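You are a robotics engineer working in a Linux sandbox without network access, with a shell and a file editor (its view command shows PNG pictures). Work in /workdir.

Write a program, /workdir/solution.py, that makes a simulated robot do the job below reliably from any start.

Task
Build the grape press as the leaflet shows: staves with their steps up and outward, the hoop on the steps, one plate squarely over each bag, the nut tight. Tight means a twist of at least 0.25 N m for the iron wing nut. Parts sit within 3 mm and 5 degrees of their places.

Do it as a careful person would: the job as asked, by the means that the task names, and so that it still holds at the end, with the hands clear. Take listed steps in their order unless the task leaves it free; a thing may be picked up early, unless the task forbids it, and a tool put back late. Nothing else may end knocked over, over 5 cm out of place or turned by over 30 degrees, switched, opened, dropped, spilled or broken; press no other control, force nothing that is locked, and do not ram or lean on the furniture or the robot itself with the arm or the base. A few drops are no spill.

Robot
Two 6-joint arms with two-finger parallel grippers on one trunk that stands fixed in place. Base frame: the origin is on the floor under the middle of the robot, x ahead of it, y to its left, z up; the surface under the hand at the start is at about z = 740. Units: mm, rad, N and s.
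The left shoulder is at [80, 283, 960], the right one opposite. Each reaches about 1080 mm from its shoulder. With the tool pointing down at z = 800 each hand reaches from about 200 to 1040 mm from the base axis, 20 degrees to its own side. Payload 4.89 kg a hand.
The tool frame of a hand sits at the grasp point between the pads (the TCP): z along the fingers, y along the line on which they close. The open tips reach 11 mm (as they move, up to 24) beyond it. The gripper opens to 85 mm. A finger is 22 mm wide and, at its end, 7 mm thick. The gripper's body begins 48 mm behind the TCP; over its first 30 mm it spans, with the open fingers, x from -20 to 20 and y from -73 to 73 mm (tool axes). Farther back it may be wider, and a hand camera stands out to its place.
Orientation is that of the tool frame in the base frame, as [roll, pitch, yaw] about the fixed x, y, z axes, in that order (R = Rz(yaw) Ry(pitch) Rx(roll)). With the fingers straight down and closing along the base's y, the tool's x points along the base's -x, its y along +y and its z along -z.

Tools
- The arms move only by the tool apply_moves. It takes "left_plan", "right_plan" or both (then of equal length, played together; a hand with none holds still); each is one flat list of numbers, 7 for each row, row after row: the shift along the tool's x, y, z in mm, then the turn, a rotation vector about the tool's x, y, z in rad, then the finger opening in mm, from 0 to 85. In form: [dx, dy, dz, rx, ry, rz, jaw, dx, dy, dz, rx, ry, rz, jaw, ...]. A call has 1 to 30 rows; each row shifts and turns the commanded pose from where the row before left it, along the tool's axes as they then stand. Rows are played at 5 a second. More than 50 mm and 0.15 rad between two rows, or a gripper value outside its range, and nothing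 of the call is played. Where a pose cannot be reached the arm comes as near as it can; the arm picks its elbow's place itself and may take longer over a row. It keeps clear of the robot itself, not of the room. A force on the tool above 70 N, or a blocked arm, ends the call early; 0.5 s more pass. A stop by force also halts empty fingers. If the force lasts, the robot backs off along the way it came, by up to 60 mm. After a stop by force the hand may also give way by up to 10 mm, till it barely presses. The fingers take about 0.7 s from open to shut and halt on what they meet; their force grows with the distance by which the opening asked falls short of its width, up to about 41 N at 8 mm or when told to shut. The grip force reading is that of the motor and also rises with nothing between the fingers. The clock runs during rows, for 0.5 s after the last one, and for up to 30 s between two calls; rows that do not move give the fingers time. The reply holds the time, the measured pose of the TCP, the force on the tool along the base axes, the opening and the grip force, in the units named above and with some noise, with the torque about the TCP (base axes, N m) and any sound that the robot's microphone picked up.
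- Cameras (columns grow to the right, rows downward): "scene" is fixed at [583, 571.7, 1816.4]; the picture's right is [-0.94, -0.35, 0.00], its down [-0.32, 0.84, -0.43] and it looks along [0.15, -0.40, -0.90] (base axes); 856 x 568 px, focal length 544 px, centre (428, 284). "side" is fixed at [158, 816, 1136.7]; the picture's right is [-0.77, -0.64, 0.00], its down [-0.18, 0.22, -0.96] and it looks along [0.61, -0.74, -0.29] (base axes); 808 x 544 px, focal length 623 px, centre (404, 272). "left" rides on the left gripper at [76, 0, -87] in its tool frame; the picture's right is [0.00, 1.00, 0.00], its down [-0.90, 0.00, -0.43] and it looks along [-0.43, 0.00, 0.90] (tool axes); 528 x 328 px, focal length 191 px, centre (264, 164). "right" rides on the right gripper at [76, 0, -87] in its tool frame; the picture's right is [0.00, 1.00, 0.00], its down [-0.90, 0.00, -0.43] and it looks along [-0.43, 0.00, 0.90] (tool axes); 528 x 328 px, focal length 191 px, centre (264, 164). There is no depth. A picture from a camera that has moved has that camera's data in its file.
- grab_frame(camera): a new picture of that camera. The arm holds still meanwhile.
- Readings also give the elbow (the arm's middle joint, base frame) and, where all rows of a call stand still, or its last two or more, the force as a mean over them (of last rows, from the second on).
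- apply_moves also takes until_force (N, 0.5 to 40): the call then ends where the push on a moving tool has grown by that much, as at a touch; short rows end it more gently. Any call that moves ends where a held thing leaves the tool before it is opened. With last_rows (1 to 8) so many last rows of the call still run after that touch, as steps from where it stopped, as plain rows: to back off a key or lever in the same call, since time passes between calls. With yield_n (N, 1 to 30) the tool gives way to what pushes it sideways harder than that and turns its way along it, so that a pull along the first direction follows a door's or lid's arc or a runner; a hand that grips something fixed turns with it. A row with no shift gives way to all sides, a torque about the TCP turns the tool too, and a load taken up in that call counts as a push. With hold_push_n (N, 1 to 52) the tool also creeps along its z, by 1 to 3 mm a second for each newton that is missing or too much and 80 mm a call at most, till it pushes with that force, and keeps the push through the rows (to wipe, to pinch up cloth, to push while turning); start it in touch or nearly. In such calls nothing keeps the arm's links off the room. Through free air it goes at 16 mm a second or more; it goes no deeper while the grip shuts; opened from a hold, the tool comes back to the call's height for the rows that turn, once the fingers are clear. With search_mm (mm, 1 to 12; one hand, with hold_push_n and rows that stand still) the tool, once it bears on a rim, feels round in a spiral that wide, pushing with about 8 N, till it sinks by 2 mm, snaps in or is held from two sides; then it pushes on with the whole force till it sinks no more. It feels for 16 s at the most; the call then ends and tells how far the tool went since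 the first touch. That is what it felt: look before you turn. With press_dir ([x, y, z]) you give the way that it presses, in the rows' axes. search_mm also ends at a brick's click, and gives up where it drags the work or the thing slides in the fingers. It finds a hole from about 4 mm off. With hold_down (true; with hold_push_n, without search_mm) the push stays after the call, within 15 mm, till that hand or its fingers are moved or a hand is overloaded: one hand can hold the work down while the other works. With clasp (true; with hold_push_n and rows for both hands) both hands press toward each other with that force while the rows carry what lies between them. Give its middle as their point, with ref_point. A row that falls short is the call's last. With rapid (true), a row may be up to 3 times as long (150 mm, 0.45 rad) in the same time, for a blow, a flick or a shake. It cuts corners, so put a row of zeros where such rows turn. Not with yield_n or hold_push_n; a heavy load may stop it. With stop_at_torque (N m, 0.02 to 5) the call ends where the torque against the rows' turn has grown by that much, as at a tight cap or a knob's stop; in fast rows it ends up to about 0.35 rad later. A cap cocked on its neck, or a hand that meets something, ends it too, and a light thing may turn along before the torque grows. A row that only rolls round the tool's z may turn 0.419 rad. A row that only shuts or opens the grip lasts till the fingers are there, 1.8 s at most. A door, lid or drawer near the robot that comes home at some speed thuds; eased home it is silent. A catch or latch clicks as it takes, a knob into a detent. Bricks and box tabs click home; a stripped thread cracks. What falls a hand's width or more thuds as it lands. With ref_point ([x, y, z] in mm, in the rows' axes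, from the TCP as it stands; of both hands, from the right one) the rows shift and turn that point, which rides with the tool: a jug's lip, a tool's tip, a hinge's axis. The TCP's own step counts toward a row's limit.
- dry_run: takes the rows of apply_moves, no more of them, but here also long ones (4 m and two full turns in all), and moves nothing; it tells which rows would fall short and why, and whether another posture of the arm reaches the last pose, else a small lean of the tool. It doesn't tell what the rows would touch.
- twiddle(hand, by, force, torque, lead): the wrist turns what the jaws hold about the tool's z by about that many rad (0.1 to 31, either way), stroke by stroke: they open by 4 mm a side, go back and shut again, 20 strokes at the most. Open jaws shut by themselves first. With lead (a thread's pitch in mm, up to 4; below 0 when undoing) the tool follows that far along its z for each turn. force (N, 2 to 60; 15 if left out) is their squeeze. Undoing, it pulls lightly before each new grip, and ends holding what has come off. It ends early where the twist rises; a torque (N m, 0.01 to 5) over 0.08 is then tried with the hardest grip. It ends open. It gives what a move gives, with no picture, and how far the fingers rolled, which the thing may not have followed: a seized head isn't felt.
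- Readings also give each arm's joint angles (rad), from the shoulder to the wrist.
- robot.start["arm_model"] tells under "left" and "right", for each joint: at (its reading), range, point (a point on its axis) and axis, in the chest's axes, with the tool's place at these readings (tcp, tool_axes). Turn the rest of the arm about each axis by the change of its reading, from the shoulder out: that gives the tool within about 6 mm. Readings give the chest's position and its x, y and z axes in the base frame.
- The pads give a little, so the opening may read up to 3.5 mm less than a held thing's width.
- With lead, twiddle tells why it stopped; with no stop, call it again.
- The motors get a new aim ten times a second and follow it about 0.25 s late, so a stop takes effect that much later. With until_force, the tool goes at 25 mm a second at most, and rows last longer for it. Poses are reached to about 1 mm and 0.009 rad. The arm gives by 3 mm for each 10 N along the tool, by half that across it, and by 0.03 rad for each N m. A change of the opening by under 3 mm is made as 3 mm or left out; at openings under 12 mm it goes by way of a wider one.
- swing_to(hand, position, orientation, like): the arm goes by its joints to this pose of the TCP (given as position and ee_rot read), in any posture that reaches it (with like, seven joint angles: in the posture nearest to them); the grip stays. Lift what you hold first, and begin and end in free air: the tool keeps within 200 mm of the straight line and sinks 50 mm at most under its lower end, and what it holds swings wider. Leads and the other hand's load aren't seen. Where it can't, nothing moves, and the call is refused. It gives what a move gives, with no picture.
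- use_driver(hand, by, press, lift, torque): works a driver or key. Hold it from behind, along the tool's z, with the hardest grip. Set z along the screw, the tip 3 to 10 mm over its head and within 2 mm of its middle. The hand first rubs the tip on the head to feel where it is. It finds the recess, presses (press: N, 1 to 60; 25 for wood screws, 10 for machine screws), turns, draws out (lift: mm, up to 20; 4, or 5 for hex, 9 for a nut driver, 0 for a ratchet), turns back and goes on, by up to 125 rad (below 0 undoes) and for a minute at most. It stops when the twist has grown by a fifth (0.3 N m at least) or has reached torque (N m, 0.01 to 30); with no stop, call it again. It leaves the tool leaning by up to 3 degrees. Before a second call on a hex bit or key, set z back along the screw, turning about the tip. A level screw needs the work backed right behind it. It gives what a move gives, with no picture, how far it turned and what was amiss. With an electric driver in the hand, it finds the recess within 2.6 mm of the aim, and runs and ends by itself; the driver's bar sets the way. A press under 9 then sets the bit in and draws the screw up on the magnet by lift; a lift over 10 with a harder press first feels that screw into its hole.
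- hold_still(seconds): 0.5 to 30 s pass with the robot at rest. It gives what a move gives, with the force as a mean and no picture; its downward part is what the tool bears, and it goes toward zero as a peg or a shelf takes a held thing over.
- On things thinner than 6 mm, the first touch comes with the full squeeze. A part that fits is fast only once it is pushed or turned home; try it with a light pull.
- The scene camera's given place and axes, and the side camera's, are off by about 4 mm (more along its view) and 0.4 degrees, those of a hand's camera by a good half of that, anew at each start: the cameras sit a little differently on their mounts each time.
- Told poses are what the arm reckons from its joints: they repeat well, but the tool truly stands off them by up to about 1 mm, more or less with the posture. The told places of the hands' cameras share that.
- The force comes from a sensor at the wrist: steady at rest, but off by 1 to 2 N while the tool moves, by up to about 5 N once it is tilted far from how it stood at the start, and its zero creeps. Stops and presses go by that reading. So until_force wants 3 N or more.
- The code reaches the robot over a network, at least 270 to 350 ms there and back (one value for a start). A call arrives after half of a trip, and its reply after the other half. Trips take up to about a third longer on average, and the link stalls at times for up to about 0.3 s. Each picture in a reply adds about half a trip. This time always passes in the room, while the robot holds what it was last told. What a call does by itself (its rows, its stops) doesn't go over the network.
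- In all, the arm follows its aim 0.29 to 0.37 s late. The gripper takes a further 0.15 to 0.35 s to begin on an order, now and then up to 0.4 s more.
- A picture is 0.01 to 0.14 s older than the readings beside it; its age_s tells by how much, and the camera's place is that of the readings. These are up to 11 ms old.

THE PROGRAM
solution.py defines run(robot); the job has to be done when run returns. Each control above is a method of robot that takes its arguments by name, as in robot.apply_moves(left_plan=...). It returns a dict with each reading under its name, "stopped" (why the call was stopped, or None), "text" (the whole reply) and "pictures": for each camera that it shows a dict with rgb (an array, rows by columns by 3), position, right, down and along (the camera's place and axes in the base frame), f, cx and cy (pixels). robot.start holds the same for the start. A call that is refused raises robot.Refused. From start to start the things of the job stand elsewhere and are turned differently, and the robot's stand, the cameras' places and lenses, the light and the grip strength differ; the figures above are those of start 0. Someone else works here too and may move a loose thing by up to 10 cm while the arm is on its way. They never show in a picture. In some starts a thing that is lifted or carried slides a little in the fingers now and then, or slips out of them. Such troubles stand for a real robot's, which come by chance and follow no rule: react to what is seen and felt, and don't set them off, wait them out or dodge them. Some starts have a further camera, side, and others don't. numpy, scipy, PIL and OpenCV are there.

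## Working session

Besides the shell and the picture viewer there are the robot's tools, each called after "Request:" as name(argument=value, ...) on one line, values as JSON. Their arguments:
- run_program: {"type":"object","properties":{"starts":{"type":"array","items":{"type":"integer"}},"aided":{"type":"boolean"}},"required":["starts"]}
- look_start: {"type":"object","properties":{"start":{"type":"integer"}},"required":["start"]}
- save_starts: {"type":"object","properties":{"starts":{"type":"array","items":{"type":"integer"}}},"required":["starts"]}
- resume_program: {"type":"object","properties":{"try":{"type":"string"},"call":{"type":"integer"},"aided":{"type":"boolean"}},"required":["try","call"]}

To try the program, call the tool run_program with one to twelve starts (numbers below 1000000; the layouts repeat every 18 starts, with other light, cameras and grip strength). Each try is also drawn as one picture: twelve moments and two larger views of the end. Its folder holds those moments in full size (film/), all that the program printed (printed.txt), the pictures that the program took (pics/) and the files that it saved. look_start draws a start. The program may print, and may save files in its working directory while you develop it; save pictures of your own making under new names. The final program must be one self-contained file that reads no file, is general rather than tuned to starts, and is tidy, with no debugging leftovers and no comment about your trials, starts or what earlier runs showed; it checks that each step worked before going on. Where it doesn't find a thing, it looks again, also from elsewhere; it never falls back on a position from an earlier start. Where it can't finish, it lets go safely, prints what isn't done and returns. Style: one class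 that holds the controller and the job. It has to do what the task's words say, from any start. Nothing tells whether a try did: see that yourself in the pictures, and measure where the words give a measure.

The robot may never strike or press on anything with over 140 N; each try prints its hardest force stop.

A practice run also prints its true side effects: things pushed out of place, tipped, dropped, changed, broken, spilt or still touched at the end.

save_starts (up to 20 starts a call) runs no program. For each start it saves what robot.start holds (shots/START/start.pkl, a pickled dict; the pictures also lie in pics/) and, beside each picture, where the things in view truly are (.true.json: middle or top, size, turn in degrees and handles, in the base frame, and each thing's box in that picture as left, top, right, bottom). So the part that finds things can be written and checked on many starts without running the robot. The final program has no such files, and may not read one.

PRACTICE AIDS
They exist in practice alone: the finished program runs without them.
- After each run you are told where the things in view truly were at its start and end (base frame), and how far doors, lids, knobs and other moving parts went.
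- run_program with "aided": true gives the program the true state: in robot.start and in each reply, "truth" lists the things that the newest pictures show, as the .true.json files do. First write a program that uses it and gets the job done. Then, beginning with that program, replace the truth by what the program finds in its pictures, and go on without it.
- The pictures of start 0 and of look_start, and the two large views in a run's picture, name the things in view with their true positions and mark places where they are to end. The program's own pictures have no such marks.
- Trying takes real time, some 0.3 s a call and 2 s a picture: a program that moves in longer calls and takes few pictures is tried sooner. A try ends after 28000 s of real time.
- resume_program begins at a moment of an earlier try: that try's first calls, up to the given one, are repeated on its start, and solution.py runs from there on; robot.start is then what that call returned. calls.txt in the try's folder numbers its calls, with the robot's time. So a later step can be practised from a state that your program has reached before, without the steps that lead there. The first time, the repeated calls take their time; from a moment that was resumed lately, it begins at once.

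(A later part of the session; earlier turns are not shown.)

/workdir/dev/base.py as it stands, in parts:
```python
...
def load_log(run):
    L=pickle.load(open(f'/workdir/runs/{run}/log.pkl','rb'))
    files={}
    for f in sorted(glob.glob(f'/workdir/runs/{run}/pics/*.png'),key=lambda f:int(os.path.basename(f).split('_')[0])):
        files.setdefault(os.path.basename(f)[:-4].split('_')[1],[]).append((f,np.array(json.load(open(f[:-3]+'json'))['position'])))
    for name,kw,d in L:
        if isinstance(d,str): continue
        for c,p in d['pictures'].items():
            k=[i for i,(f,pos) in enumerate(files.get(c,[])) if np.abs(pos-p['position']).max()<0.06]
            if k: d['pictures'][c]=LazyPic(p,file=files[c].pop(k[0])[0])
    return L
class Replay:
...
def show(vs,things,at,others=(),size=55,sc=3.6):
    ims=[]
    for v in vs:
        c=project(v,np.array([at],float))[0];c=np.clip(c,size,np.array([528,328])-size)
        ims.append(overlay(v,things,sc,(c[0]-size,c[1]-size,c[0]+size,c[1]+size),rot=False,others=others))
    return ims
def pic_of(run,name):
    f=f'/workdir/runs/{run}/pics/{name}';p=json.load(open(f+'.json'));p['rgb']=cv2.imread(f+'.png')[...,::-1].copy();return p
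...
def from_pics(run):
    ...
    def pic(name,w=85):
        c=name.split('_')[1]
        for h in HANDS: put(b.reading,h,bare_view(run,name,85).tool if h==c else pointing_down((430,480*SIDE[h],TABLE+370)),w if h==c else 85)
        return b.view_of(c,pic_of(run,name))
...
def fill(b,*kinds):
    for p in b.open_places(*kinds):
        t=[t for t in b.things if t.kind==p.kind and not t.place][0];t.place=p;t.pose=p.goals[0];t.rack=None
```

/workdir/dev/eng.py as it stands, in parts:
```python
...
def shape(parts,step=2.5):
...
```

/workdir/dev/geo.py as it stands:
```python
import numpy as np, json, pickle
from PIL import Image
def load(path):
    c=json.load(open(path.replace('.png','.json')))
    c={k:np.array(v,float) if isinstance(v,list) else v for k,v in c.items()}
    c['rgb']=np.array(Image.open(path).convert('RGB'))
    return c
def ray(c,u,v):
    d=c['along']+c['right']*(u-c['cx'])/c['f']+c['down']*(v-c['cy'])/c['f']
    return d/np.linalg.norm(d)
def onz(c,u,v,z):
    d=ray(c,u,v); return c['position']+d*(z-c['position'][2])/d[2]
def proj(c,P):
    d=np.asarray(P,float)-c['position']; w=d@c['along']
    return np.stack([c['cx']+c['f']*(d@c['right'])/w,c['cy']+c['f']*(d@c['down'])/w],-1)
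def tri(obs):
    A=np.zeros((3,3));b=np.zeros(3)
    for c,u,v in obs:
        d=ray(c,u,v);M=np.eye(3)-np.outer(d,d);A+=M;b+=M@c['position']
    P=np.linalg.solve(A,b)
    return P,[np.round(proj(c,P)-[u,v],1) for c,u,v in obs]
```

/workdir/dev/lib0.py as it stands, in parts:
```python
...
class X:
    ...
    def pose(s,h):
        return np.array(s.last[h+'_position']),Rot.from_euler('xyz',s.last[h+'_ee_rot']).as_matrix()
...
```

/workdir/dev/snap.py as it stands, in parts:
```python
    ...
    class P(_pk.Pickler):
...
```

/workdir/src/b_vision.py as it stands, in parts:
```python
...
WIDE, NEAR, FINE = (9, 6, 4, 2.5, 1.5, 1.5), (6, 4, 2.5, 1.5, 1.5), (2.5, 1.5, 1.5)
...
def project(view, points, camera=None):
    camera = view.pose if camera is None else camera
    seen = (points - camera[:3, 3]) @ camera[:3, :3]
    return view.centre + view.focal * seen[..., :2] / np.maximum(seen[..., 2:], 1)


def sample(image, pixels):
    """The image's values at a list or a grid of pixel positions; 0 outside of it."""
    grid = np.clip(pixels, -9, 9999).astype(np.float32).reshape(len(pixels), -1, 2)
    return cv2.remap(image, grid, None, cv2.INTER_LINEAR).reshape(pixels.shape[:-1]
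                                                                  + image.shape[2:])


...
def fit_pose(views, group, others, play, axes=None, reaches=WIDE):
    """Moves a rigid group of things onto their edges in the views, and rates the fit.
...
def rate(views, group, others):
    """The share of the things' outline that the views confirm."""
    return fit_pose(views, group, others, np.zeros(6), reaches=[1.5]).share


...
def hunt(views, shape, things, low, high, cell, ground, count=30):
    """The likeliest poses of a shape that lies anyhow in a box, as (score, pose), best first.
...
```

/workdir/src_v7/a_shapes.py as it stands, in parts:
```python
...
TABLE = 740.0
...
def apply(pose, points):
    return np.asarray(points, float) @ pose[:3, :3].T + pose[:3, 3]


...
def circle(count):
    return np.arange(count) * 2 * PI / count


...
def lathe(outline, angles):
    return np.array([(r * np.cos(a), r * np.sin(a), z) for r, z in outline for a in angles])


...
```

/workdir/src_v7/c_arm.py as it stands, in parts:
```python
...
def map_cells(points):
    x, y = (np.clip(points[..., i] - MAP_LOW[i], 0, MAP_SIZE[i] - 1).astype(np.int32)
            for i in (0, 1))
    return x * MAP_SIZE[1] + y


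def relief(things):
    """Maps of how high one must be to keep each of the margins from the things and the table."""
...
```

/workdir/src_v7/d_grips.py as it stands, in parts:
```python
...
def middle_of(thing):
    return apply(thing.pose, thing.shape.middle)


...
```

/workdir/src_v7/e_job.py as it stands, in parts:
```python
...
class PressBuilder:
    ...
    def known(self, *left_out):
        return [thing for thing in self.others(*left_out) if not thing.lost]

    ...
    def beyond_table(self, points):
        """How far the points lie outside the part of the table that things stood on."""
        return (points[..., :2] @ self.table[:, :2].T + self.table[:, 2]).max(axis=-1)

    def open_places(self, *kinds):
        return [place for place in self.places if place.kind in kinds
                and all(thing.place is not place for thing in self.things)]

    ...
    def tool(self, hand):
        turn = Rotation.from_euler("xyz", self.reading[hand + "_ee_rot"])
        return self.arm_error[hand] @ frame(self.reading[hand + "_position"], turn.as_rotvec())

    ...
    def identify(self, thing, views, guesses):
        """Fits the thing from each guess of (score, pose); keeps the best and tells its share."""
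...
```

View /workdir/dev/o_block.png

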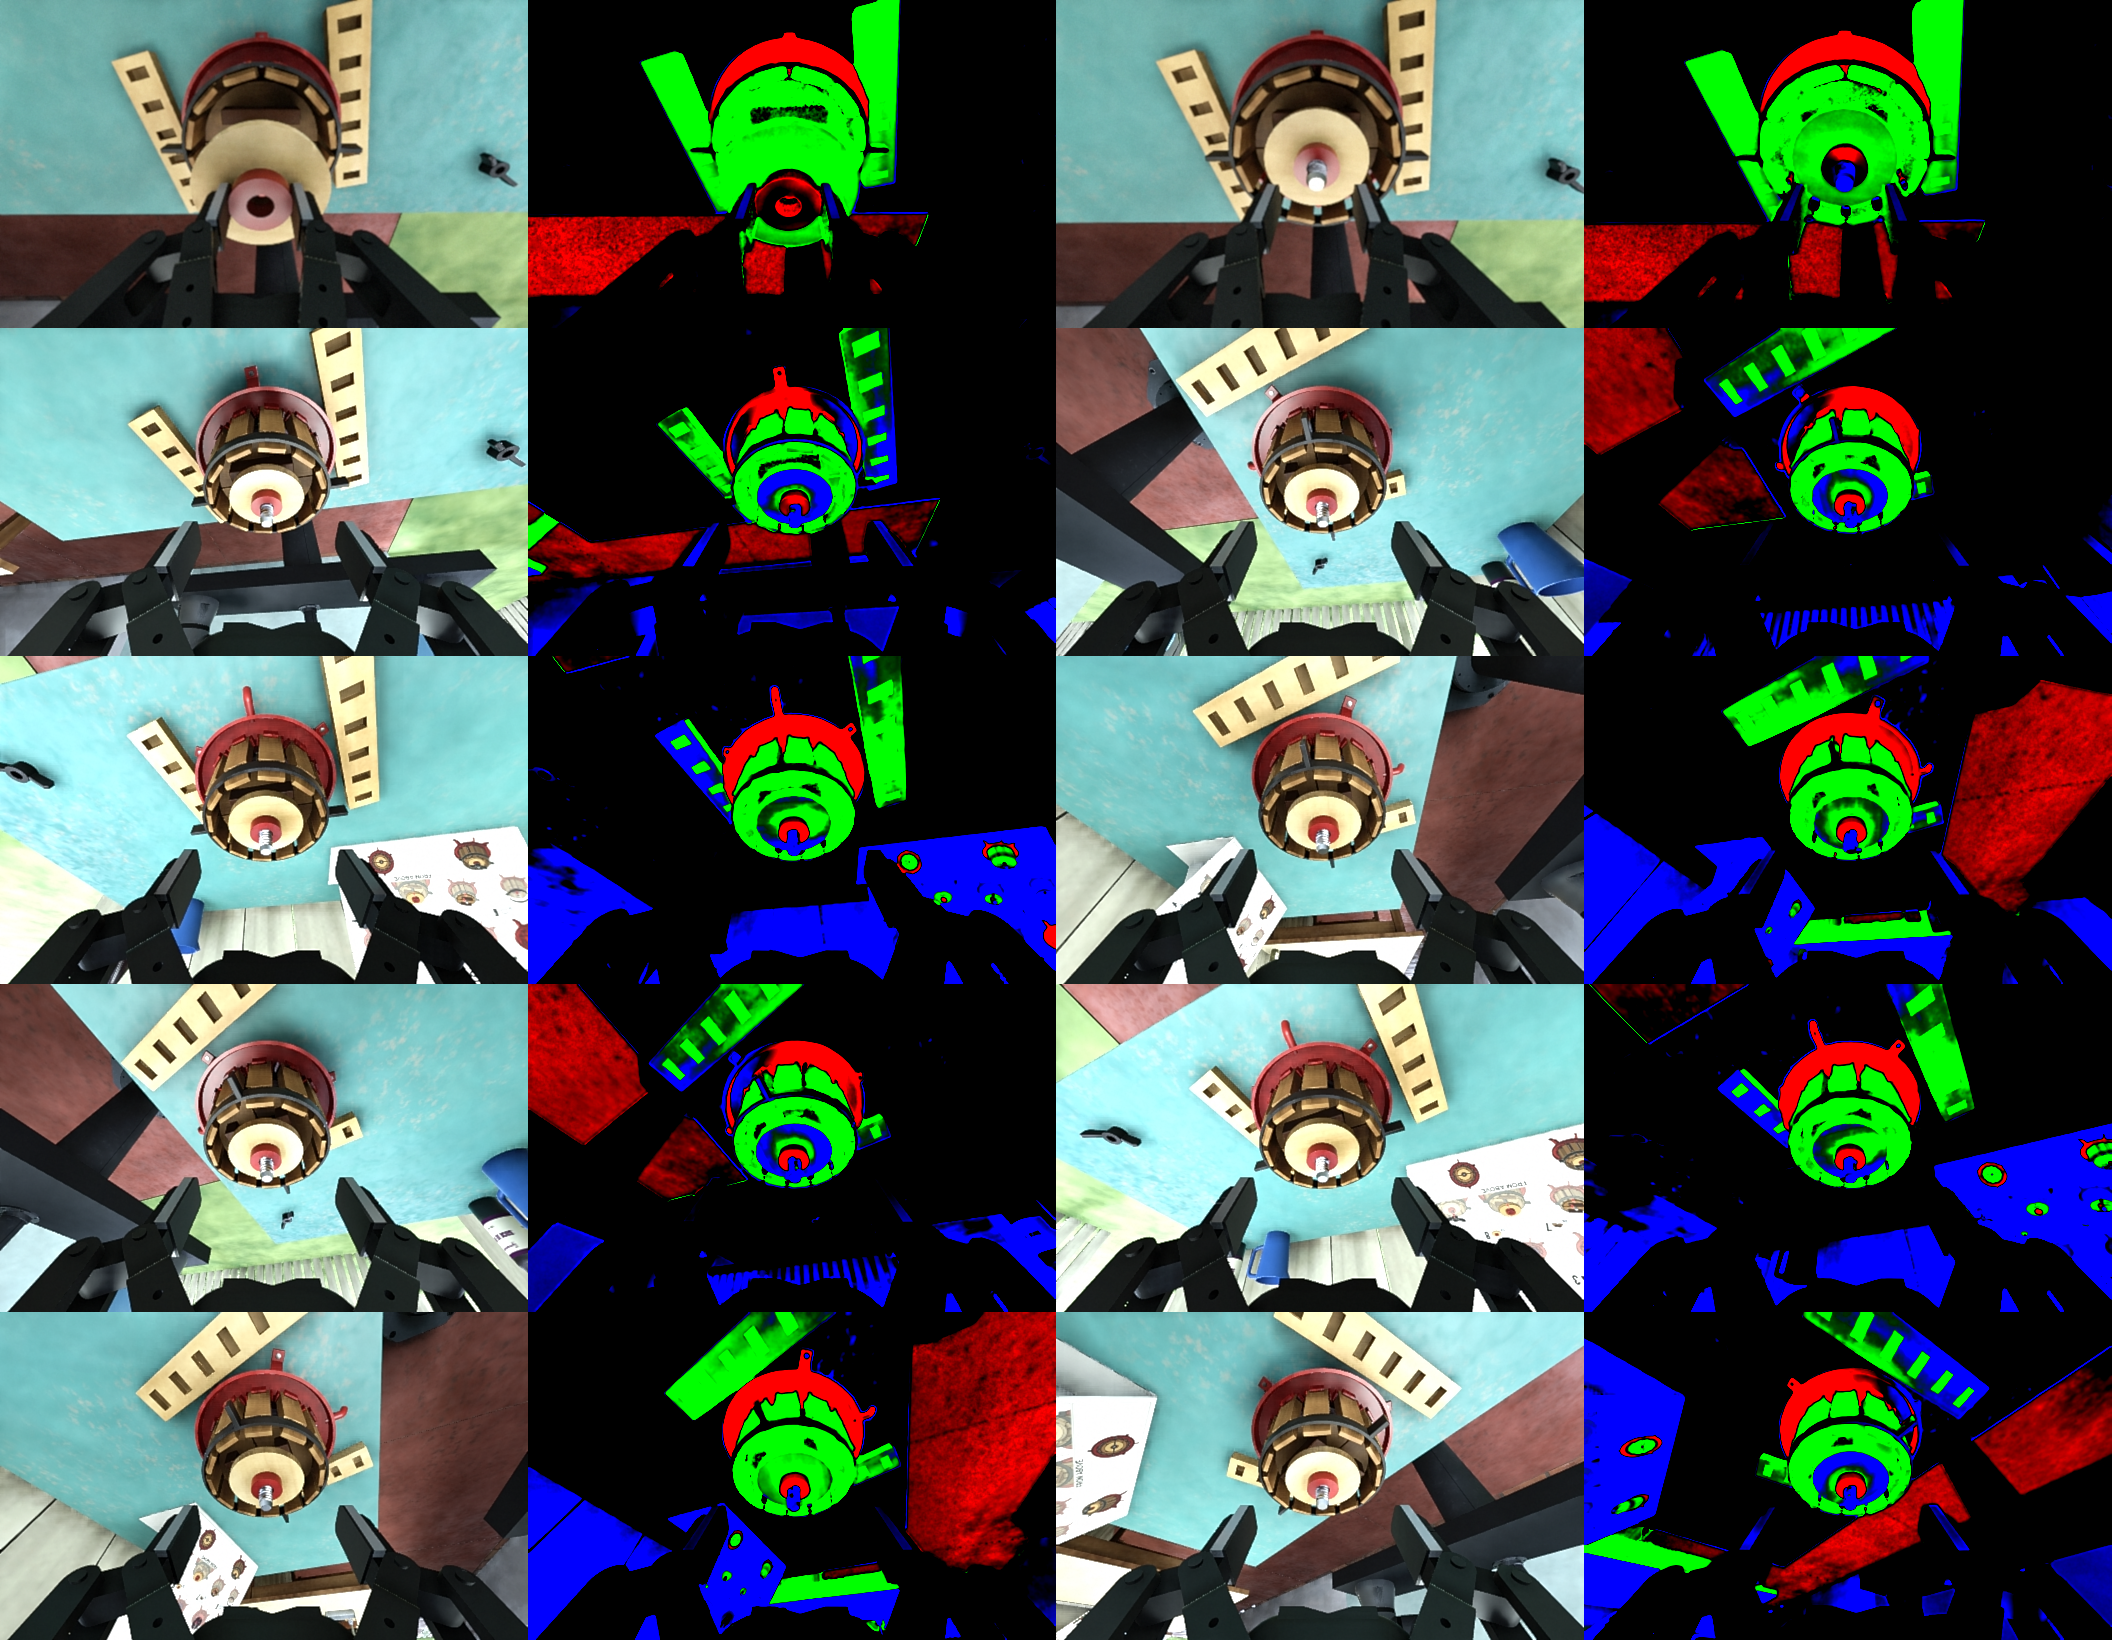

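```bash
cd /workdir && cat > dev/t_block2.py <<'EOF'
exec(open('/workdir/dev/base.py').read())
run='034_start271828'
b=from_pics(run)
fill(b,'bag','stave','hoop','plate')
blk=[t for t in b.things if t.kind=='block'][0]
pl=b.open_places('block')[0]
for names,w in ((['453_right'],48),(['456_left','458_left','460_left','462_left'],85),(['531_left','534_left','536_left','538_left'],85)):
    vs=[b.pic(n,w) for n in names]
    blk.pose=pl.goals[0]
    f=fit_pose(vs,[blk],b.known(blk),(2,2,2,0.02,0.02,0),reaches=FINE)
    print(names,'share',round(f.share,2),[round(rate([v],[blk],b.known(blk)),2) for v in vs],(inv(pl.goals[0])@blk.pose)[:3,3])
    for v in vs:
        px=project(v,apply(blk.pose,lathe([(42,12)],circle(8))))
        print('  disc',sample(v.image,px).round().astype(int).tolist())
        px=project(v,apply(blk.pose,lathe([(16,26)],circle(4))))
        print('  boss',sample(v.image,px).round().astype(int).tolist())
p=pic_of(run,'460_left')['rgb'];print('leaflet',p[190:300:25,380:500:40].reshape(-1,3).tolist());print('rack',p[80:130:10,150].tolist())
EOF
python dev/t_block2.py
```

```text
calibrated left 0.79 [650.2   49.47] 0.0008516633601269624 [-3.1   0.82  2.53]
calibrated right 0.72 [648.69  48.83] -0.0006280546320185009 [ 2.1  -1.02  1.01]
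find leaflet 1.39 0.71 0.67
find jug 1.14 0.23 0.09
find rack 1.78 1.73 1.58 1.53 0.78 0.68
find block 1.31 0.65 0.45
find plate 1.5 1.3 0.67 0.62
find bag 1.44 1.31 0.88 0.83
find hoop 1.35 0.56 0.1
find nut 0.77 0.74 0.67
find nut 1.32 0.67 0.43
['453_right'] share 0.71 [np.float64(0.71)] [-0.25  1.18  1.56]
  disc [[222, 205, 159], [224, 205, 159], [244, 223, 173], [245, 224, 177], [255, 238, 191], [252, 230, 182], [247, 225, 174], [238, 220, 173]]
  boss [[133, 42, 41], [216, 171, 168], [255, 255, 254], [218, 159, 155]]
['456_left', '458_left', '460_left', '462_left'] share 0.4 [np.float64(0.2), np.float64(0.25), np.float64(0.52), np.float64(0.47)] [-0.92  0.55 -0.13]
  disc [[255, 255, 255], [255, 254, 254], [255, 255, 223], [255, 255, 227], [213, 225, 227], [255, 255, 233], [254, 254, 237], [255, 255, 252]]
  boss [[212, 105, 104], [248, 163, 162], [169, 175, 176], [253, 164, 163]]
  disc [[255, 255, 245], [255, 255, 238], [255, 255, 218], [255, 255, 228], [255, 255, 230], [255, 255, 224], [163, 174, 174], [255, 255, 239]]
  boss [[206, 113, 120], [217, 94, 94], [246, 131, 137], [125, 121, 110]]
  disc [[236, 244, 245], [255, 255, 225], [255, 247, 182], [254, 252, 191], [255, 255, 213], [255, 255, 204], [255, 255, 212], [255, 255, 232]]
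  boss [[169, 173, 170], [195, 98, 104], [219, 83, 85], [224, 105, 109]]
  disc [[255, 255, 210], [255, 254, 205], [111, 113, 99], [255, 255, 202], [255, 255, 214], [255, 255, 204], [255, 255, 200], [254, 252, 200]]
  boss [[163, 46, 41], [251, 251, 252], [191, 62, 57], [197, 62, 59]]
['531_left', '534_left', '536_left', '538_left'] share 0.52 [np.float64(0.28), np.float64(0.39), np.float64(0.85), np.float64(0.37)] [-0.74  0.49 -0.2 ]
  disc [[255, 255, 250], [255, 255, 241], [255, 254, 218], [255, 255, 225], [255, 255, 238], [255, 255, 222], [255, 255, 225], [255, 255, 248]]
  boss [[201, 96, 101], [228, 107, 107], [244, 125, 127], [156, 150, 139]]
  disc [[255, 255, 255], [255, 254, 229], [255, 236, 170], [255, 254, 194], [254, 255, 216], [255, 255, 210], [255, 255, 212], [255, 254, 244]]
  boss [[92, 82, 72], [206, 96, 101], [218, 86, 87], [223, 100, 103]]
  disc [[246, 234, 186], [246, 232, 182], [242, 222, 163], [251, 234, 179], [255, 246, 192], [252, 234, 179], [248, 231, 174], [245, 231, 181]]
  boss [[134, 38, 34], [184, 178, 175], [164, 51, 48], [169, 50, 48]]
  disc [[255, 255, 245], [255, 255, 235], [255, 255, 200], [217, 239, 251], [255, 255, 233], [255, 255, 234], [255, 255, 234], [255, 255, 248]]
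  boss [[199, 94, 93], [213, 132, 129], [249, 127, 122], [247, 129, 127]]
leaflet [[255, 255, 255], [255, 255, 255], [142, 83, 82], [133, 83, 81], [255, 255, 254], [254, 254, 254], [38, 45, 50], [255, 246, 181], [198, 171, 133], [13, 15, 14], [7, 9, 8], [15, 18, 17], [16, 19, 18], [7, 9, 10], [13, 16, 16]]
rack [[255, 255, 237], [68, 47, 18], [254, 254, 250], [155, 227, 229], [159, 238, 241]]
```

```bash
cd /workdir && cat > dev/t_glare.py <<'EOF'
import glob,cv2,numpy as np,os
rows=[]
for d in sorted(glob.glob('/workdir/runs/03[0-4]_start*')):
    r=[]
    for cam in('left','right'):
        fs=sorted(glob.glob(d+f'/pics/*_{cam}.png'))[1:7]
        if not fs: r.append(0);continue
        r.append(np.mean([(cv2.imread(f)[...,2]>=253).mean() for f in fs]))
    rows.append((max(r),os.path.basename(d),np.round(r,3)))
for r in sorted(rows,key=lambda r:-r[0])[:14]: print(r[1:])
print(len(rows),np.median([r[0] for r in rows]))
EOF
python dev/t_glare.py; ls dev/t_*.py | tr '\n' ' '; ls shots | wc -l; nproc
```

```text
('034_start271828', array([0.037, 0.016]))
('034_start1002', array([0.009, 0.018]))
('033_start40', array([0.017, 0.   ]))
('034_start31415', array([0.003, 0.017]))
('033_start43', array([0.005, 0.   ]))
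('033_start44', array([0.003, 0.   ]))
('031_start17', array([0.002, 0.002]))
('034_start555557', array([0.002, 0.   ]))
('033_start45', array([0.002, 0.   ]))
('033_start38', array([0.001, 0.   ]))
('033_start47', array([0.001, 0.   ]))
('034_start50', array([0.   , 0.001]))
('032_start15', array([0.001, 0.   ]))
('033_start41', array([0.001, 0.   ]))
27 0.0005543237250554325
dev/t_b10.py dev/t_b37.py dev/t_bag.py dev/t_blk.py dev/t_block.py dev/t_block2.py dev/t_body.py dev/t_cal.py dev/t_cal2.py dev/t_clear.py dev/t_col.py dev/t_find.py dev/t_gap.py dev/t_glare.py dev/t_h37.py dev/t_hover.py dev/t_hue.py dev/t_insp.py dev/t_lie.py dev/t_loc.py dev/t_loc2.py dev/t_look.py dev/t_nr.py dev/t_plan.py dev/t_rel.py dev/t_rel2.py dev/t_rev.py dev/t_rev2.py dev/t_search.py dev/t_slide.py dev/t_tilt.py dev/t_x.py 18
2
```

Request:
save_starts(starts=[2000,2001,2002,2003,2004,2005,2006,2007,2008,2009,2010,2011,2012,2013,2014,2015,2016,2017,2018,2019])

```text
shots/2000: start.pkl, pics/000_scene.true.json, pics/000_right.true.json, pics/000_left.true.json, pics/000_side.true.json
shots/2001: start.pkl, pics/000_scene.true.json, pics/000_right.true.json, pics/000_left.true.json, pics/000_side.true.json
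shots/2002: start.pkl, pics/000_scene.true.json, pics/000_right.true.json, pics/000_left.true.json, pics/000_side.true.json
shots/2003: start.pkl, pics/000_scene.true.json, pics/000_right.true.json, pics/000_left.true.json, pics/000_side.true.json
shots/2004: start.pkl, pics/000_scene.true.json, pics/000_right.true.json, pics/000_left.true.json, pics/000_side.true.json
shots/2005: start.pkl, pics/000_scene.true.json, pics/000_right.true.json, pics/000_left.true.json, pics/000_side.true.json
shots/2006: start.pkl, pics/000_scene.true.json, pics/000_right.true.json, pics/000_left.true.json, pics/000_side.true.json
shots/2007: start.pkl, pics/000_scene.true.json, pics/000_right.true.json, pics/000_left.true.json, pics/000_side.true.json
shots/2008: start.pkl, pics/000_scene.true.json, pics/000_right.true.json, pics/000_left.true.json, pics/000_side.true.json
shots/2009: start.pkl, pics/000_scene.true.json, pics/000_right.true.json, pics/000_left.true.json, pics/000_side.true.json
shots/2010: start.pkl, pics/000_scene.true.json, pics/000_right.true.json, pics/000_left.true.json, pics/000_side.true.json
shots/2011: start.pkl, pics/000_scene.true.json, pics/000_right.true.json, pics/000_left.true.json, pics/000_side.true.json
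shots/2012: start.pkl, pics/000_scene.true.json, pics/000_right.true.json, pics/000_left.true.json, pics/000_side.true.json
shots/2013: start.pkl, pics/000_scene.true.json, pics/000_right.true.json, pics/000_left.true.json, pics/000_side.true.json
shots/2014: start.pkl, pics/000_scene.true.json, pics/000_right.true.json, pics/000_left.true.json, pics/000_side.true.json
shots/2015: start.pkl, pics/000_scene.true.json, pics/000_right.true.json, pics/000_left.true.json, pics/000_side.true.json
shots/2016: start.pkl, pics/000_scene.true.json, pics/000_right.true.json, pics/000_left.true.json, pics/000_side.true.json
shots/2017: start.pkl, pics/000_scene.true.json, pics/000_right.true.json, pics/000_left.true.json, pics/000_side.true.json
shots/2018: start.pkl, pics/000_scene.true.json, pics/000_right.true.json, pics/000_left.true.json, pics/000_side.true.json
shots/2019: start.pkl, pics/000_scene.true.json, pics/000_right.true.json, pics/000_left.true.json, pics/000_side.true.json
```

```bash
cd /workdir; ls runs/034_start31415/pics/*.png | xargs -n1 basename | awk -F_ '$1>=425 && $1<=560' | tr '\n' ' '; cat > dev/t_nut31415.py <<'EOF'
exec(open('/workdir/dev/base.py').read())
run='034_start31415'
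names=[os.path.basename(f)[:-4] for f in sorted(glob.glob(f'/workdir/runs/{run}/pics/*.png')) if 436<=int(os.path.basename(f)[:3])<=545 and 'scene' not in f]
ims=[]
for n in names:
    im=cv2.resize(pic_of(run,n)['rgb'],None,fx=0.6,fy=0.6,interpolation=cv2.INTER_AREA)
    cv2.putText(im,n,(3,14),0,0.5,(255,255,0),1);ims.append(im)
while len(ims)%6: ims.append(ims[0]*0)
cv2.imwrite('/workdir/dev/o_nut.png',np.vstack([np.hstack(ims[i:i+6]) for i in range(0,len(ims),6)])[...,::-1])
EOF
python dev/t_nut31415.py
```

```text
426_right.png 429_right.png 440_right.png 442_right.png 444_right.png 446_right.png 449_left.png 452_left.png 454_left.png 456_left.png 459_right.png 461_right.png 463_right.png 465_right.png 467_scene.png 469_right.png 471_right.png 473_right.png 475_right.png 478_left.png 480_left.png 483_left.png 485_left.png 488_right.png 490_right.png 492_right.png 494_right.png 496_scene.png 498_right.png 500_right.png 502_right.png 504_right.png 507_right.png 509_right.png 512_right.png 514_right.png 516_right.png 526_right.png 528_right.png 530_right.png 532_right.png 534_right.png 537_right.png 544_right.png 550_right.png 552_right.png 
```

View /workdir/dev/o_nut.png

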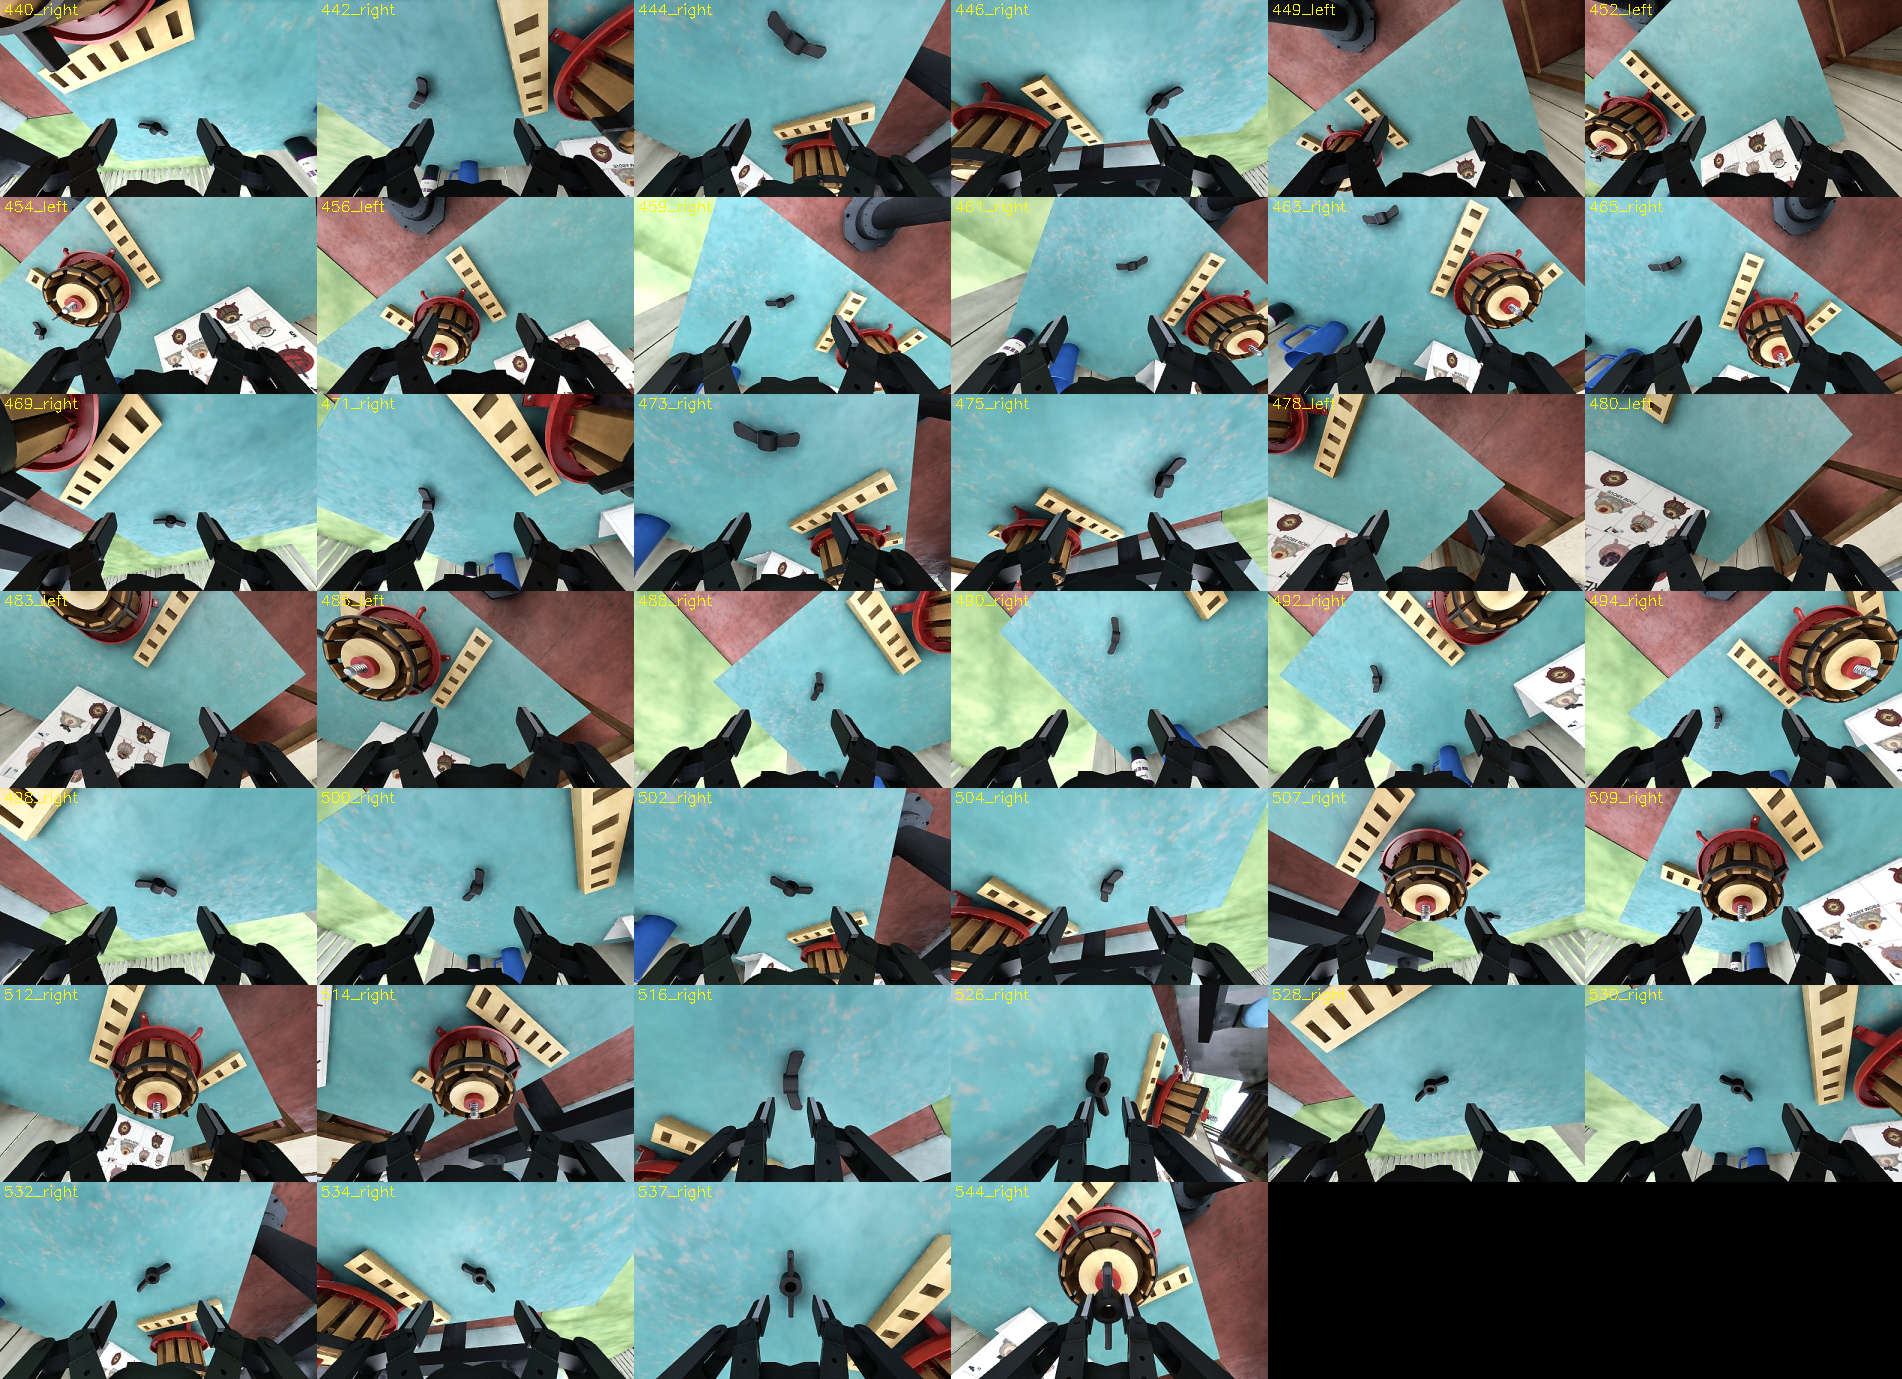

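```bash
cd /workdir && cat > dev/t_nut2.py <<'EOF'
exec(open('/workdir/dev/base.py').read())
run='034_start31415'
b=from_pics(run)
fill(b,'bag','stave','hoop','plate','block')
nut=[t for t in b.things if t.kind=='nut'][0];nut.lost=True
print('home',nut.pose[:3,3])
layers=relief(b.known())
def ground(points): return np.where(b.beyond_table(points) < 150, layers[0][map_cells(points)], 0)
def meet(vs):
    A=np.zeros((3,3));y=np.zeros(3)
    for v in vs:
        o=apply(v.tool,(36,0,0));d=v.tool[:3,2];P=np.eye(3)-np.outer(d,d);A+=P;y+=P@o
    return np.linalg.lstsq(A,y,rcond=None)[0]
out=[]
for names in (['440_right','442_right','444_right','446_right'],['469_right','471_right','473_right','475_right'],['498_right','500_right','502_right','504_right']):
    vs=[b.pic(n,85) for n in names]
    print(names,[v.tool[:3,3].round() for v in vs])
    spot=np.mean([v.tool[:3,3] for v in vs],axis=0)
    low, high = (*(spot[:2] - 180), TABLE), (*(spot[:2] + 180), TABLE + 220)
    g=hunt(vs,nut.shape,b.known(),low,high,2.5,ground)
    print('  hunt',[(round(s,2),apply(p,nut.shape.middle).round()) for s,p in g[:4]])
    s=b.identify(nut,vs,g);print('  share',round(s,2),middle_of(nut),nut.pose[:3,2],'beyond',b.beyond_table(middle_of(nut)),'from spot',norm((middle_of(nut)-spot)[:2]))
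    out.append(np.hstack(show(vs,[nut],middle_of(nut))))
cv2.imwrite('/workdir/dev/o_nut.png',np.vstack(out)[...,::-1])
EOF
python dev/t_nut2.py; grep -n "" runs/034_start31415/calls.txt | sed -n 405,500p | awk '{printf "%s %s %s; ", $1,$2,substr($4,1,5)}'
```

```text
calibrated left 0.81 [650.36  -0.25] -0.0009461437649328694 [-1.87 -0.23 -1.55]
calibrated right 0.86 [648.73  -0.31] 0.0008505795957201391 [ 1.38 -1.71  1.13]
find leaflet 1.36 0.64 0.54
find jug 1.05 0.15 0.15
find rack 1.79 1.71 1.61 1.51 0.81 0.59
find block 1.59 0.61 0.57
find plate 1.71 1.61 0.84 0.76
find bag 1.74 1.67 1.04 0.99
find hoop 1.88 0.35 0.29
find nut 1.37 0.72 0.6
home [ 589.77 -485.51  740.  ]
['440_right', '442_right', '444_right', '446_right'] [array([ 707., -178.,  888.]), array([ 615., -240.,  888.]), array([ 678., -331.,  889.]), array([ 769., -270.,  888.])]
  hunt [(0.36, array([657., -92., 758.])), (0.36, array([672., -92., 758.])), (0.36, array([650., -92., 756.])), (0.35, array([674., -89., 758.]))]
   guess [0.48 0.59] [ 662.2 -375.2  754.9] [ 0. -0.  1.] [-0.67 -0.74 -0.  ]
   guess [0.48 0.58] [ 661.9 -374.9  754.9] [ 0. -0.  1.] [0.67 0.74 0.  ]
   guess [0.39 0.57] [672.4 -89.7 761.6] [-0.09  0.44  0.89] [ 0.09  0.9  -0.43]
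   flips 88 88 56 56 55 55 50 50 50 50
  share 0.93 [ 661.41 -374.45  754.8 ] [-0.67 -0.74  0.  ] beyond -132.4761499748085 from spot 123.55835105630919
['469_right', '471_right', '473_right', '475_right'] [array([ 733., -188.,  888.]), array([ 626., -214.,  889.]), array([ 651., -321.,  889.]), array([ 759., -296.,  888.])]
  hunt [(0.29, array([ 666., -370.,  756.])), (0.27, array([708., -91., 760.])), (0.27, array([ 664., -369.,  748.])), (0.29, array([ 665., -370.,  755.]))]
   guess [0.93 0.98] [ 661.2 -374.3  754.7] [-0.67 -0.74  0.  ] [-0.01 -0.   -1.  ]
   guess [0.4  0.64] [ 661.  -374.4  756. ] [-0.6 -0.8  0. ] [-0.2   0.15 -0.97]
   guess [0.54 0.59] [ 661.  -374.3  754.2] [-0.45 -0.49  0.75] [-0.46 -0.59 -0.66]
   flips 89 88 88 56 56 55 54 52 52 52
  share 0.93 [ 661.19 -374.32  754.72] [-0.67 -0.74  0.  ] beyond -132.64162344862984 from spot 123.62605926108338
['498_right', '500_right', '502_right', '504_right'] [array([ 689., -301.,  888.]), array([ 588., -346.,  888.]), array([ 633., -448.,  888.]), array([ 734., -402.,  888.])]
  hunt [(0.35, array([ 662., -374.,  755.])), (0.28, array([ 662., -371.,  750.])), (0.28, array([ 663., -370.,  748.])), (0.27, array([ 660., -369.,  756.]))]
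   guess [0.96 1.04] [ 661.3 -374.6  754.7] [-0.67 -0.75 -0.  ] [-0. -0.  1.]
   guess [0.96 1.03] [ 661.3 -374.6  754.7] [-0.67 -0.75 -0.01] [ 0.    0.01 -1.  ]
   guess [0.96 1.03] [ 661.3 -374.6  754.7] [-0.67 -0.75 -0.01] [ 0.01  0.01 -1.  ]
   flips 93 92 92 55 55 50 50 49 49 49
  share 0.96 [ 661.26 -374.58  754.74] [-0.67 -0.75 -0.01] beyond -132.37567001901272 from spot 0.5603924047468196
405:405 1043.7 grab_; 406:406 1047.7 apply; 407:407 1050.8 apply; 408:408 1051.1 grab_; 409:409 1054.3 apply; 410:410 1054.7 grab_; 411:411 1058.1 apply; 412:412 1058.4 grab_; 413:413 1061.5 apply; 414:414 1061.8 grab_; 415:415 1065.8 apply; 416:416 1066.2 grab_; 417:417 1083.3 apply; 418:418 1083.6 grab_; 419:419 1088.2 apply; 420:420 1088.6 grab_; 421:421 1093.3 apply; 422:422 1093.6 grab_; 423:423 1098.2 apply; 424:424 1098.5 grab_; 425:425 1115.6 apply; 426:426 1118.7 apply; 427:427 1119.0 grab_; 428:428 1122.2 apply; 429:429 1122.7 grab_; 430:430 1126.1 apply; 431:431 1126.4 grab_; 432:432 1129.5 apply; 433:433 1129.8 grab_; 434:434 1133.8 apply; 435:435 1137.0 apply; 436:436 1137.2 grab_; 437:437 1140.5 apply; 438:438 1140.8 grab_; 439:439 1144.2 apply; 440:440 1144.5 grab_; 441:441 1147.6 apply; 442:442 1148.0 grab_; 443:443 1152.0 apply; 444:444 1152.4 grab_; 445:445 1168.6 apply; 446:446 1168.9 grab_; 447:447 1173.6 apply; 448:448 1173.9 grab_; 449:449 1178.5 apply; 450:450 1178.8 grab_; 451:451 1183.5 apply; 452:452 1183.8 grab_; 453:453 1201.8 apply; 454:454 1205.4 apply; 455:455 1205.7 grab_; 456:456 1210.3 apply; 457:457 1210.6 grab_; 458:458 1215.3 apply; 459:459 1215.6 grab_; 460:460 1220.2 apply; 461:461 1220.6 grab_; 462:462 1229.7 apply; 463:463 1230.0 grab_; 464:464 1231.9 apply; 465:465 1234.8 apply; 466:466 1236.4 apply; 467:467 1238.6 apply; 468:468 1244.1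 apply; 469:469 1246.3 apply; 470:470 1249.0 apply; 471:471 1250.7 apply; 472:472 1252.7 apply; 473:473 1253.0 grab_; 474:474 1259.8 apply; 475:475 1260.1 grab_; 476:476 1264.8 apply; 477:477 1265.0 grab_; 478:478 1269.7 apply; 479:479 1270.0 grab_; 480:480 1274.6 apply; 481:481 1274.9 grab_; 482:482 1290.5 apply; 483:483 1290.8 grab_; 484:484 1292.4 apply; 485:485 1295.3 apply; 486:486 1297.5 apply; 487:487 1299.8 apply; 488:488 1304.0 apply; 489:489 1306.0 apply; 490:490 1306.3 grab_; 491:491 1308.8 apply; 492:492 1310.0 apply; 493:493 1312.5 apply; 494:494 1314.4 apply; 495:495 1316.4 apply; 496:496 1316.7 grab_; 497:497 1318.7 apply; 498:498 1319.0 grab_; 499:499 1320.9 apply; 500:500 1323.3 apply; 
```

View /workdir/dev/o_nut.png

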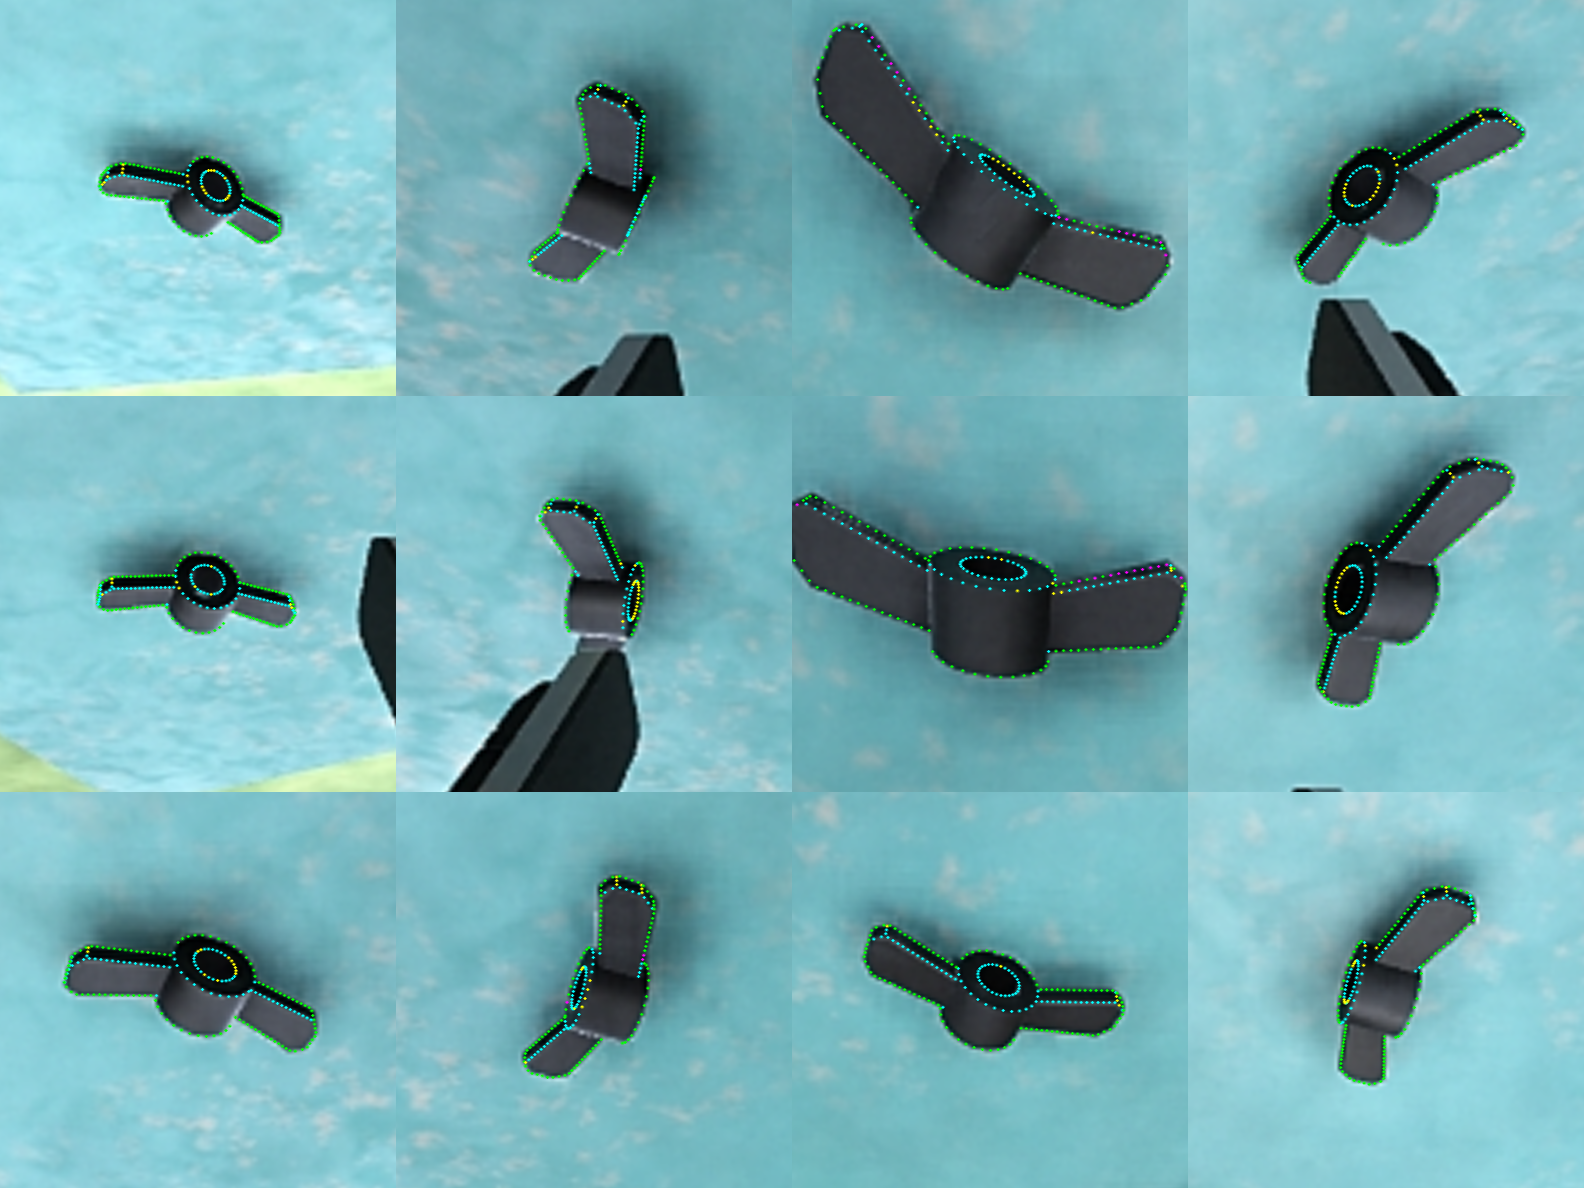

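Request:
save_starts(starts=[2020,2021,2022,2023,2024,2025,2026,2027,2028,2029,2030,2031,2032,2033,2034,2035,2036,2037,2038,2039])

```text
shots/2020: start.pkl, pics/000_scene.true.json, pics/000_right.true.json, pics/000_left.true.json, pics/000_side.true.json
shots/2021: start.pkl, pics/000_scene.true.json, pics/000_right.true.json, pics/000_left.true.json, pics/000_side.true.json
shots/2022: start.pkl, pics/000_scene.true.json, pics/000_right.true.json, pics/000_left.true.json, pics/000_side.true.json
shots/2023: start.pkl, pics/000_scene.true.json, pics/000_right.true.json, pics/000_left.true.json, pics/000_side.true.json
shots/2024: start.pkl, pics/000_scene.true.json, pics/000_right.true.json, pics/000_left.true.json, pics/000_side.true.json
shots/2025: start.pkl, pics/000_scene.true.json, pics/000_right.true.json, pics/000_left.true.json, pics/000_side.true.json
shots/2026: start.pkl, pics/000_scene.true.json, pics/000_right.true.json, pics/000_left.true.json, pics/000_side.true.json
shots/2027: start.pkl, pics/000_scene.true.json, pics/000_right.true.json, pics/000_left.true.json, pics/000_side.true.json
shots/2028: start.pkl, pics/000_scene.true.json, pics/000_right.true.json, pics/000_left.true.json, pics/000_side.true.json
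shots/2029: start.pkl, pics/000_scene.true.json, pics/000_right.true.json, pics/000_left.true.json, pics/000_side.true.json
shots/2030: start.pkl, pics/000_scene.true.json, pics/000_right.true.json, pics/000_left.true.json, pics/000_side.true.json
shots/2031: start.pkl, pics/000_scene.true.json, pics/000_right.true.json, pics/000_left.true.json, pics/000_side.true.json
shots/2032: start.pkl, pics/000_scene.true.json, pics/000_right.true.json, pics/000_left.true.json, pics/000_side.true.json
shots/2033: start.pkl, pics/000_scene.true.json, pics/000_right.true.json, pics/000_left.true.json, pics/000_side.true.json
shots/2034: start.pkl, pics/000_scene.true.json, pics/000_right.true.json, pics/000_left.true.json, pics/000_side.true.json
shots/2035: start.pkl, pics/000_scene.true.json, pics/000_right.true.json, pics/000_left.true.json, pics/000_side.true.json
shots/2036: start.pkl, pics/000_scene.true.json, pics/000_right.true.json, pics/000_left.true.json, pics/000_side.true.json
shots/2037: start.pkl, pics/000_scene.true.json, pics/000_right.true.json, pics/000_left.true.json, pics/000_side.true.json
shots/2038: start.pkl, pics/000_scene.true.json, pics/000_right.true.json, pics/000_left.true.json, pics/000_side.true.json
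shots/2039: start.pkl, pics/000_scene.true.json, pics/000_right.true.json, pics/000_left.true.json, pics/000_side.true.json
```

Request:
save_starts(starts=[2040,2041,2042,2043,2044,2045,2046,2047,2048,2049,2050,2051,2052,2053,2054,2055,2056,2057,2058,2059])

```text
shots/2040: start.pkl, pics/000_scene.true.json, pics/000_right.true.json, pics/000_left.true.json, pics/000_side.true.json
shots/2041: start.pkl, pics/000_scene.true.json, pics/000_right.true.json, pics/000_left.true.json, pics/000_side.true.json
shots/2042: start.pkl, pics/000_scene.true.json, pics/000_right.true.json, pics/000_left.true.json, pics/000_side.true.json
shots/2043: start.pkl, pics/000_scene.true.json, pics/000_right.true.json, pics/000_left.true.json, pics/000_side.true.json
shots/2044: start.pkl, pics/000_scene.true.json, pics/000_right.true.json, pics/000_left.true.json, pics/000_side.true.json
shots/2045: start.pkl, pics/000_scene.true.json, pics/000_right.true.json, pics/000_left.true.json, pics/000_side.true.json
shots/2046: start.pkl, pics/000_scene.true.json, pics/000_right.true.json, pics/000_left.true.json, pics/000_side.true.json
shots/2047: start.pkl, pics/000_scene.true.json, pics/000_right.true.json, pics/000_left.true.json, pics/000_side.true.json
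shots/2048: start.pkl, pics/000_scene.true.json, pics/000_right.true.json, pics/000_left.true.json, pics/000_side.true.json
shots/2049: start.pkl, pics/000_scene.true.json, pics/000_right.true.json, pics/000_left.true.json, pics/000_side.true.json
shots/2050: start.pkl, pics/000_scene.true.json, pics/000_right.true.json, pics/000_left.true.json, pics/000_side.true.json
shots/2051: start.pkl, pics/000_scene.true.json, pics/000_right.true.json, pics/000_left.true.json, pics/000_side.true.json
shots/2052: start.pkl, pics/000_scene.true.json, pics/000_right.true.json, pics/000_left.true.json, pics/000_side.true.json
shots/2053: start.pkl, pics/000_scene.true.json, pics/000_right.true.json, pics/000_left.true.json, pics/000_side.true.json
shots/2054: start.pkl, pics/000_scene.true.json, pics/000_right.true.json, pics/000_left.true.json, pics/000_side.true.json
shots/2055: start.pkl, pics/000_scene.true.json, pics/000_right.true.json, pics/000_left.true.json, pics/000_side.true.json
shots/2056: start.pkl, pics/000_scene.true.json, pics/000_right.true.json, pics/000_left.true.json, pics/000_side.true.json
shots/2057: start.pkl, pics/000_scene.true.json, pics/000_right.true.json, pics/000_left.true.json, pics/000_side.true.json
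shots/2058: start.pkl, pics/000_scene.true.json, pics/000_right.true.json, pics/000_left.true.json, pics/000_side.true.json
shots/2059: start.pkl, pics/000_scene.true.json, pics/000_right.true.json, pics/000_left.true.json, pics/000_side.true.json
```

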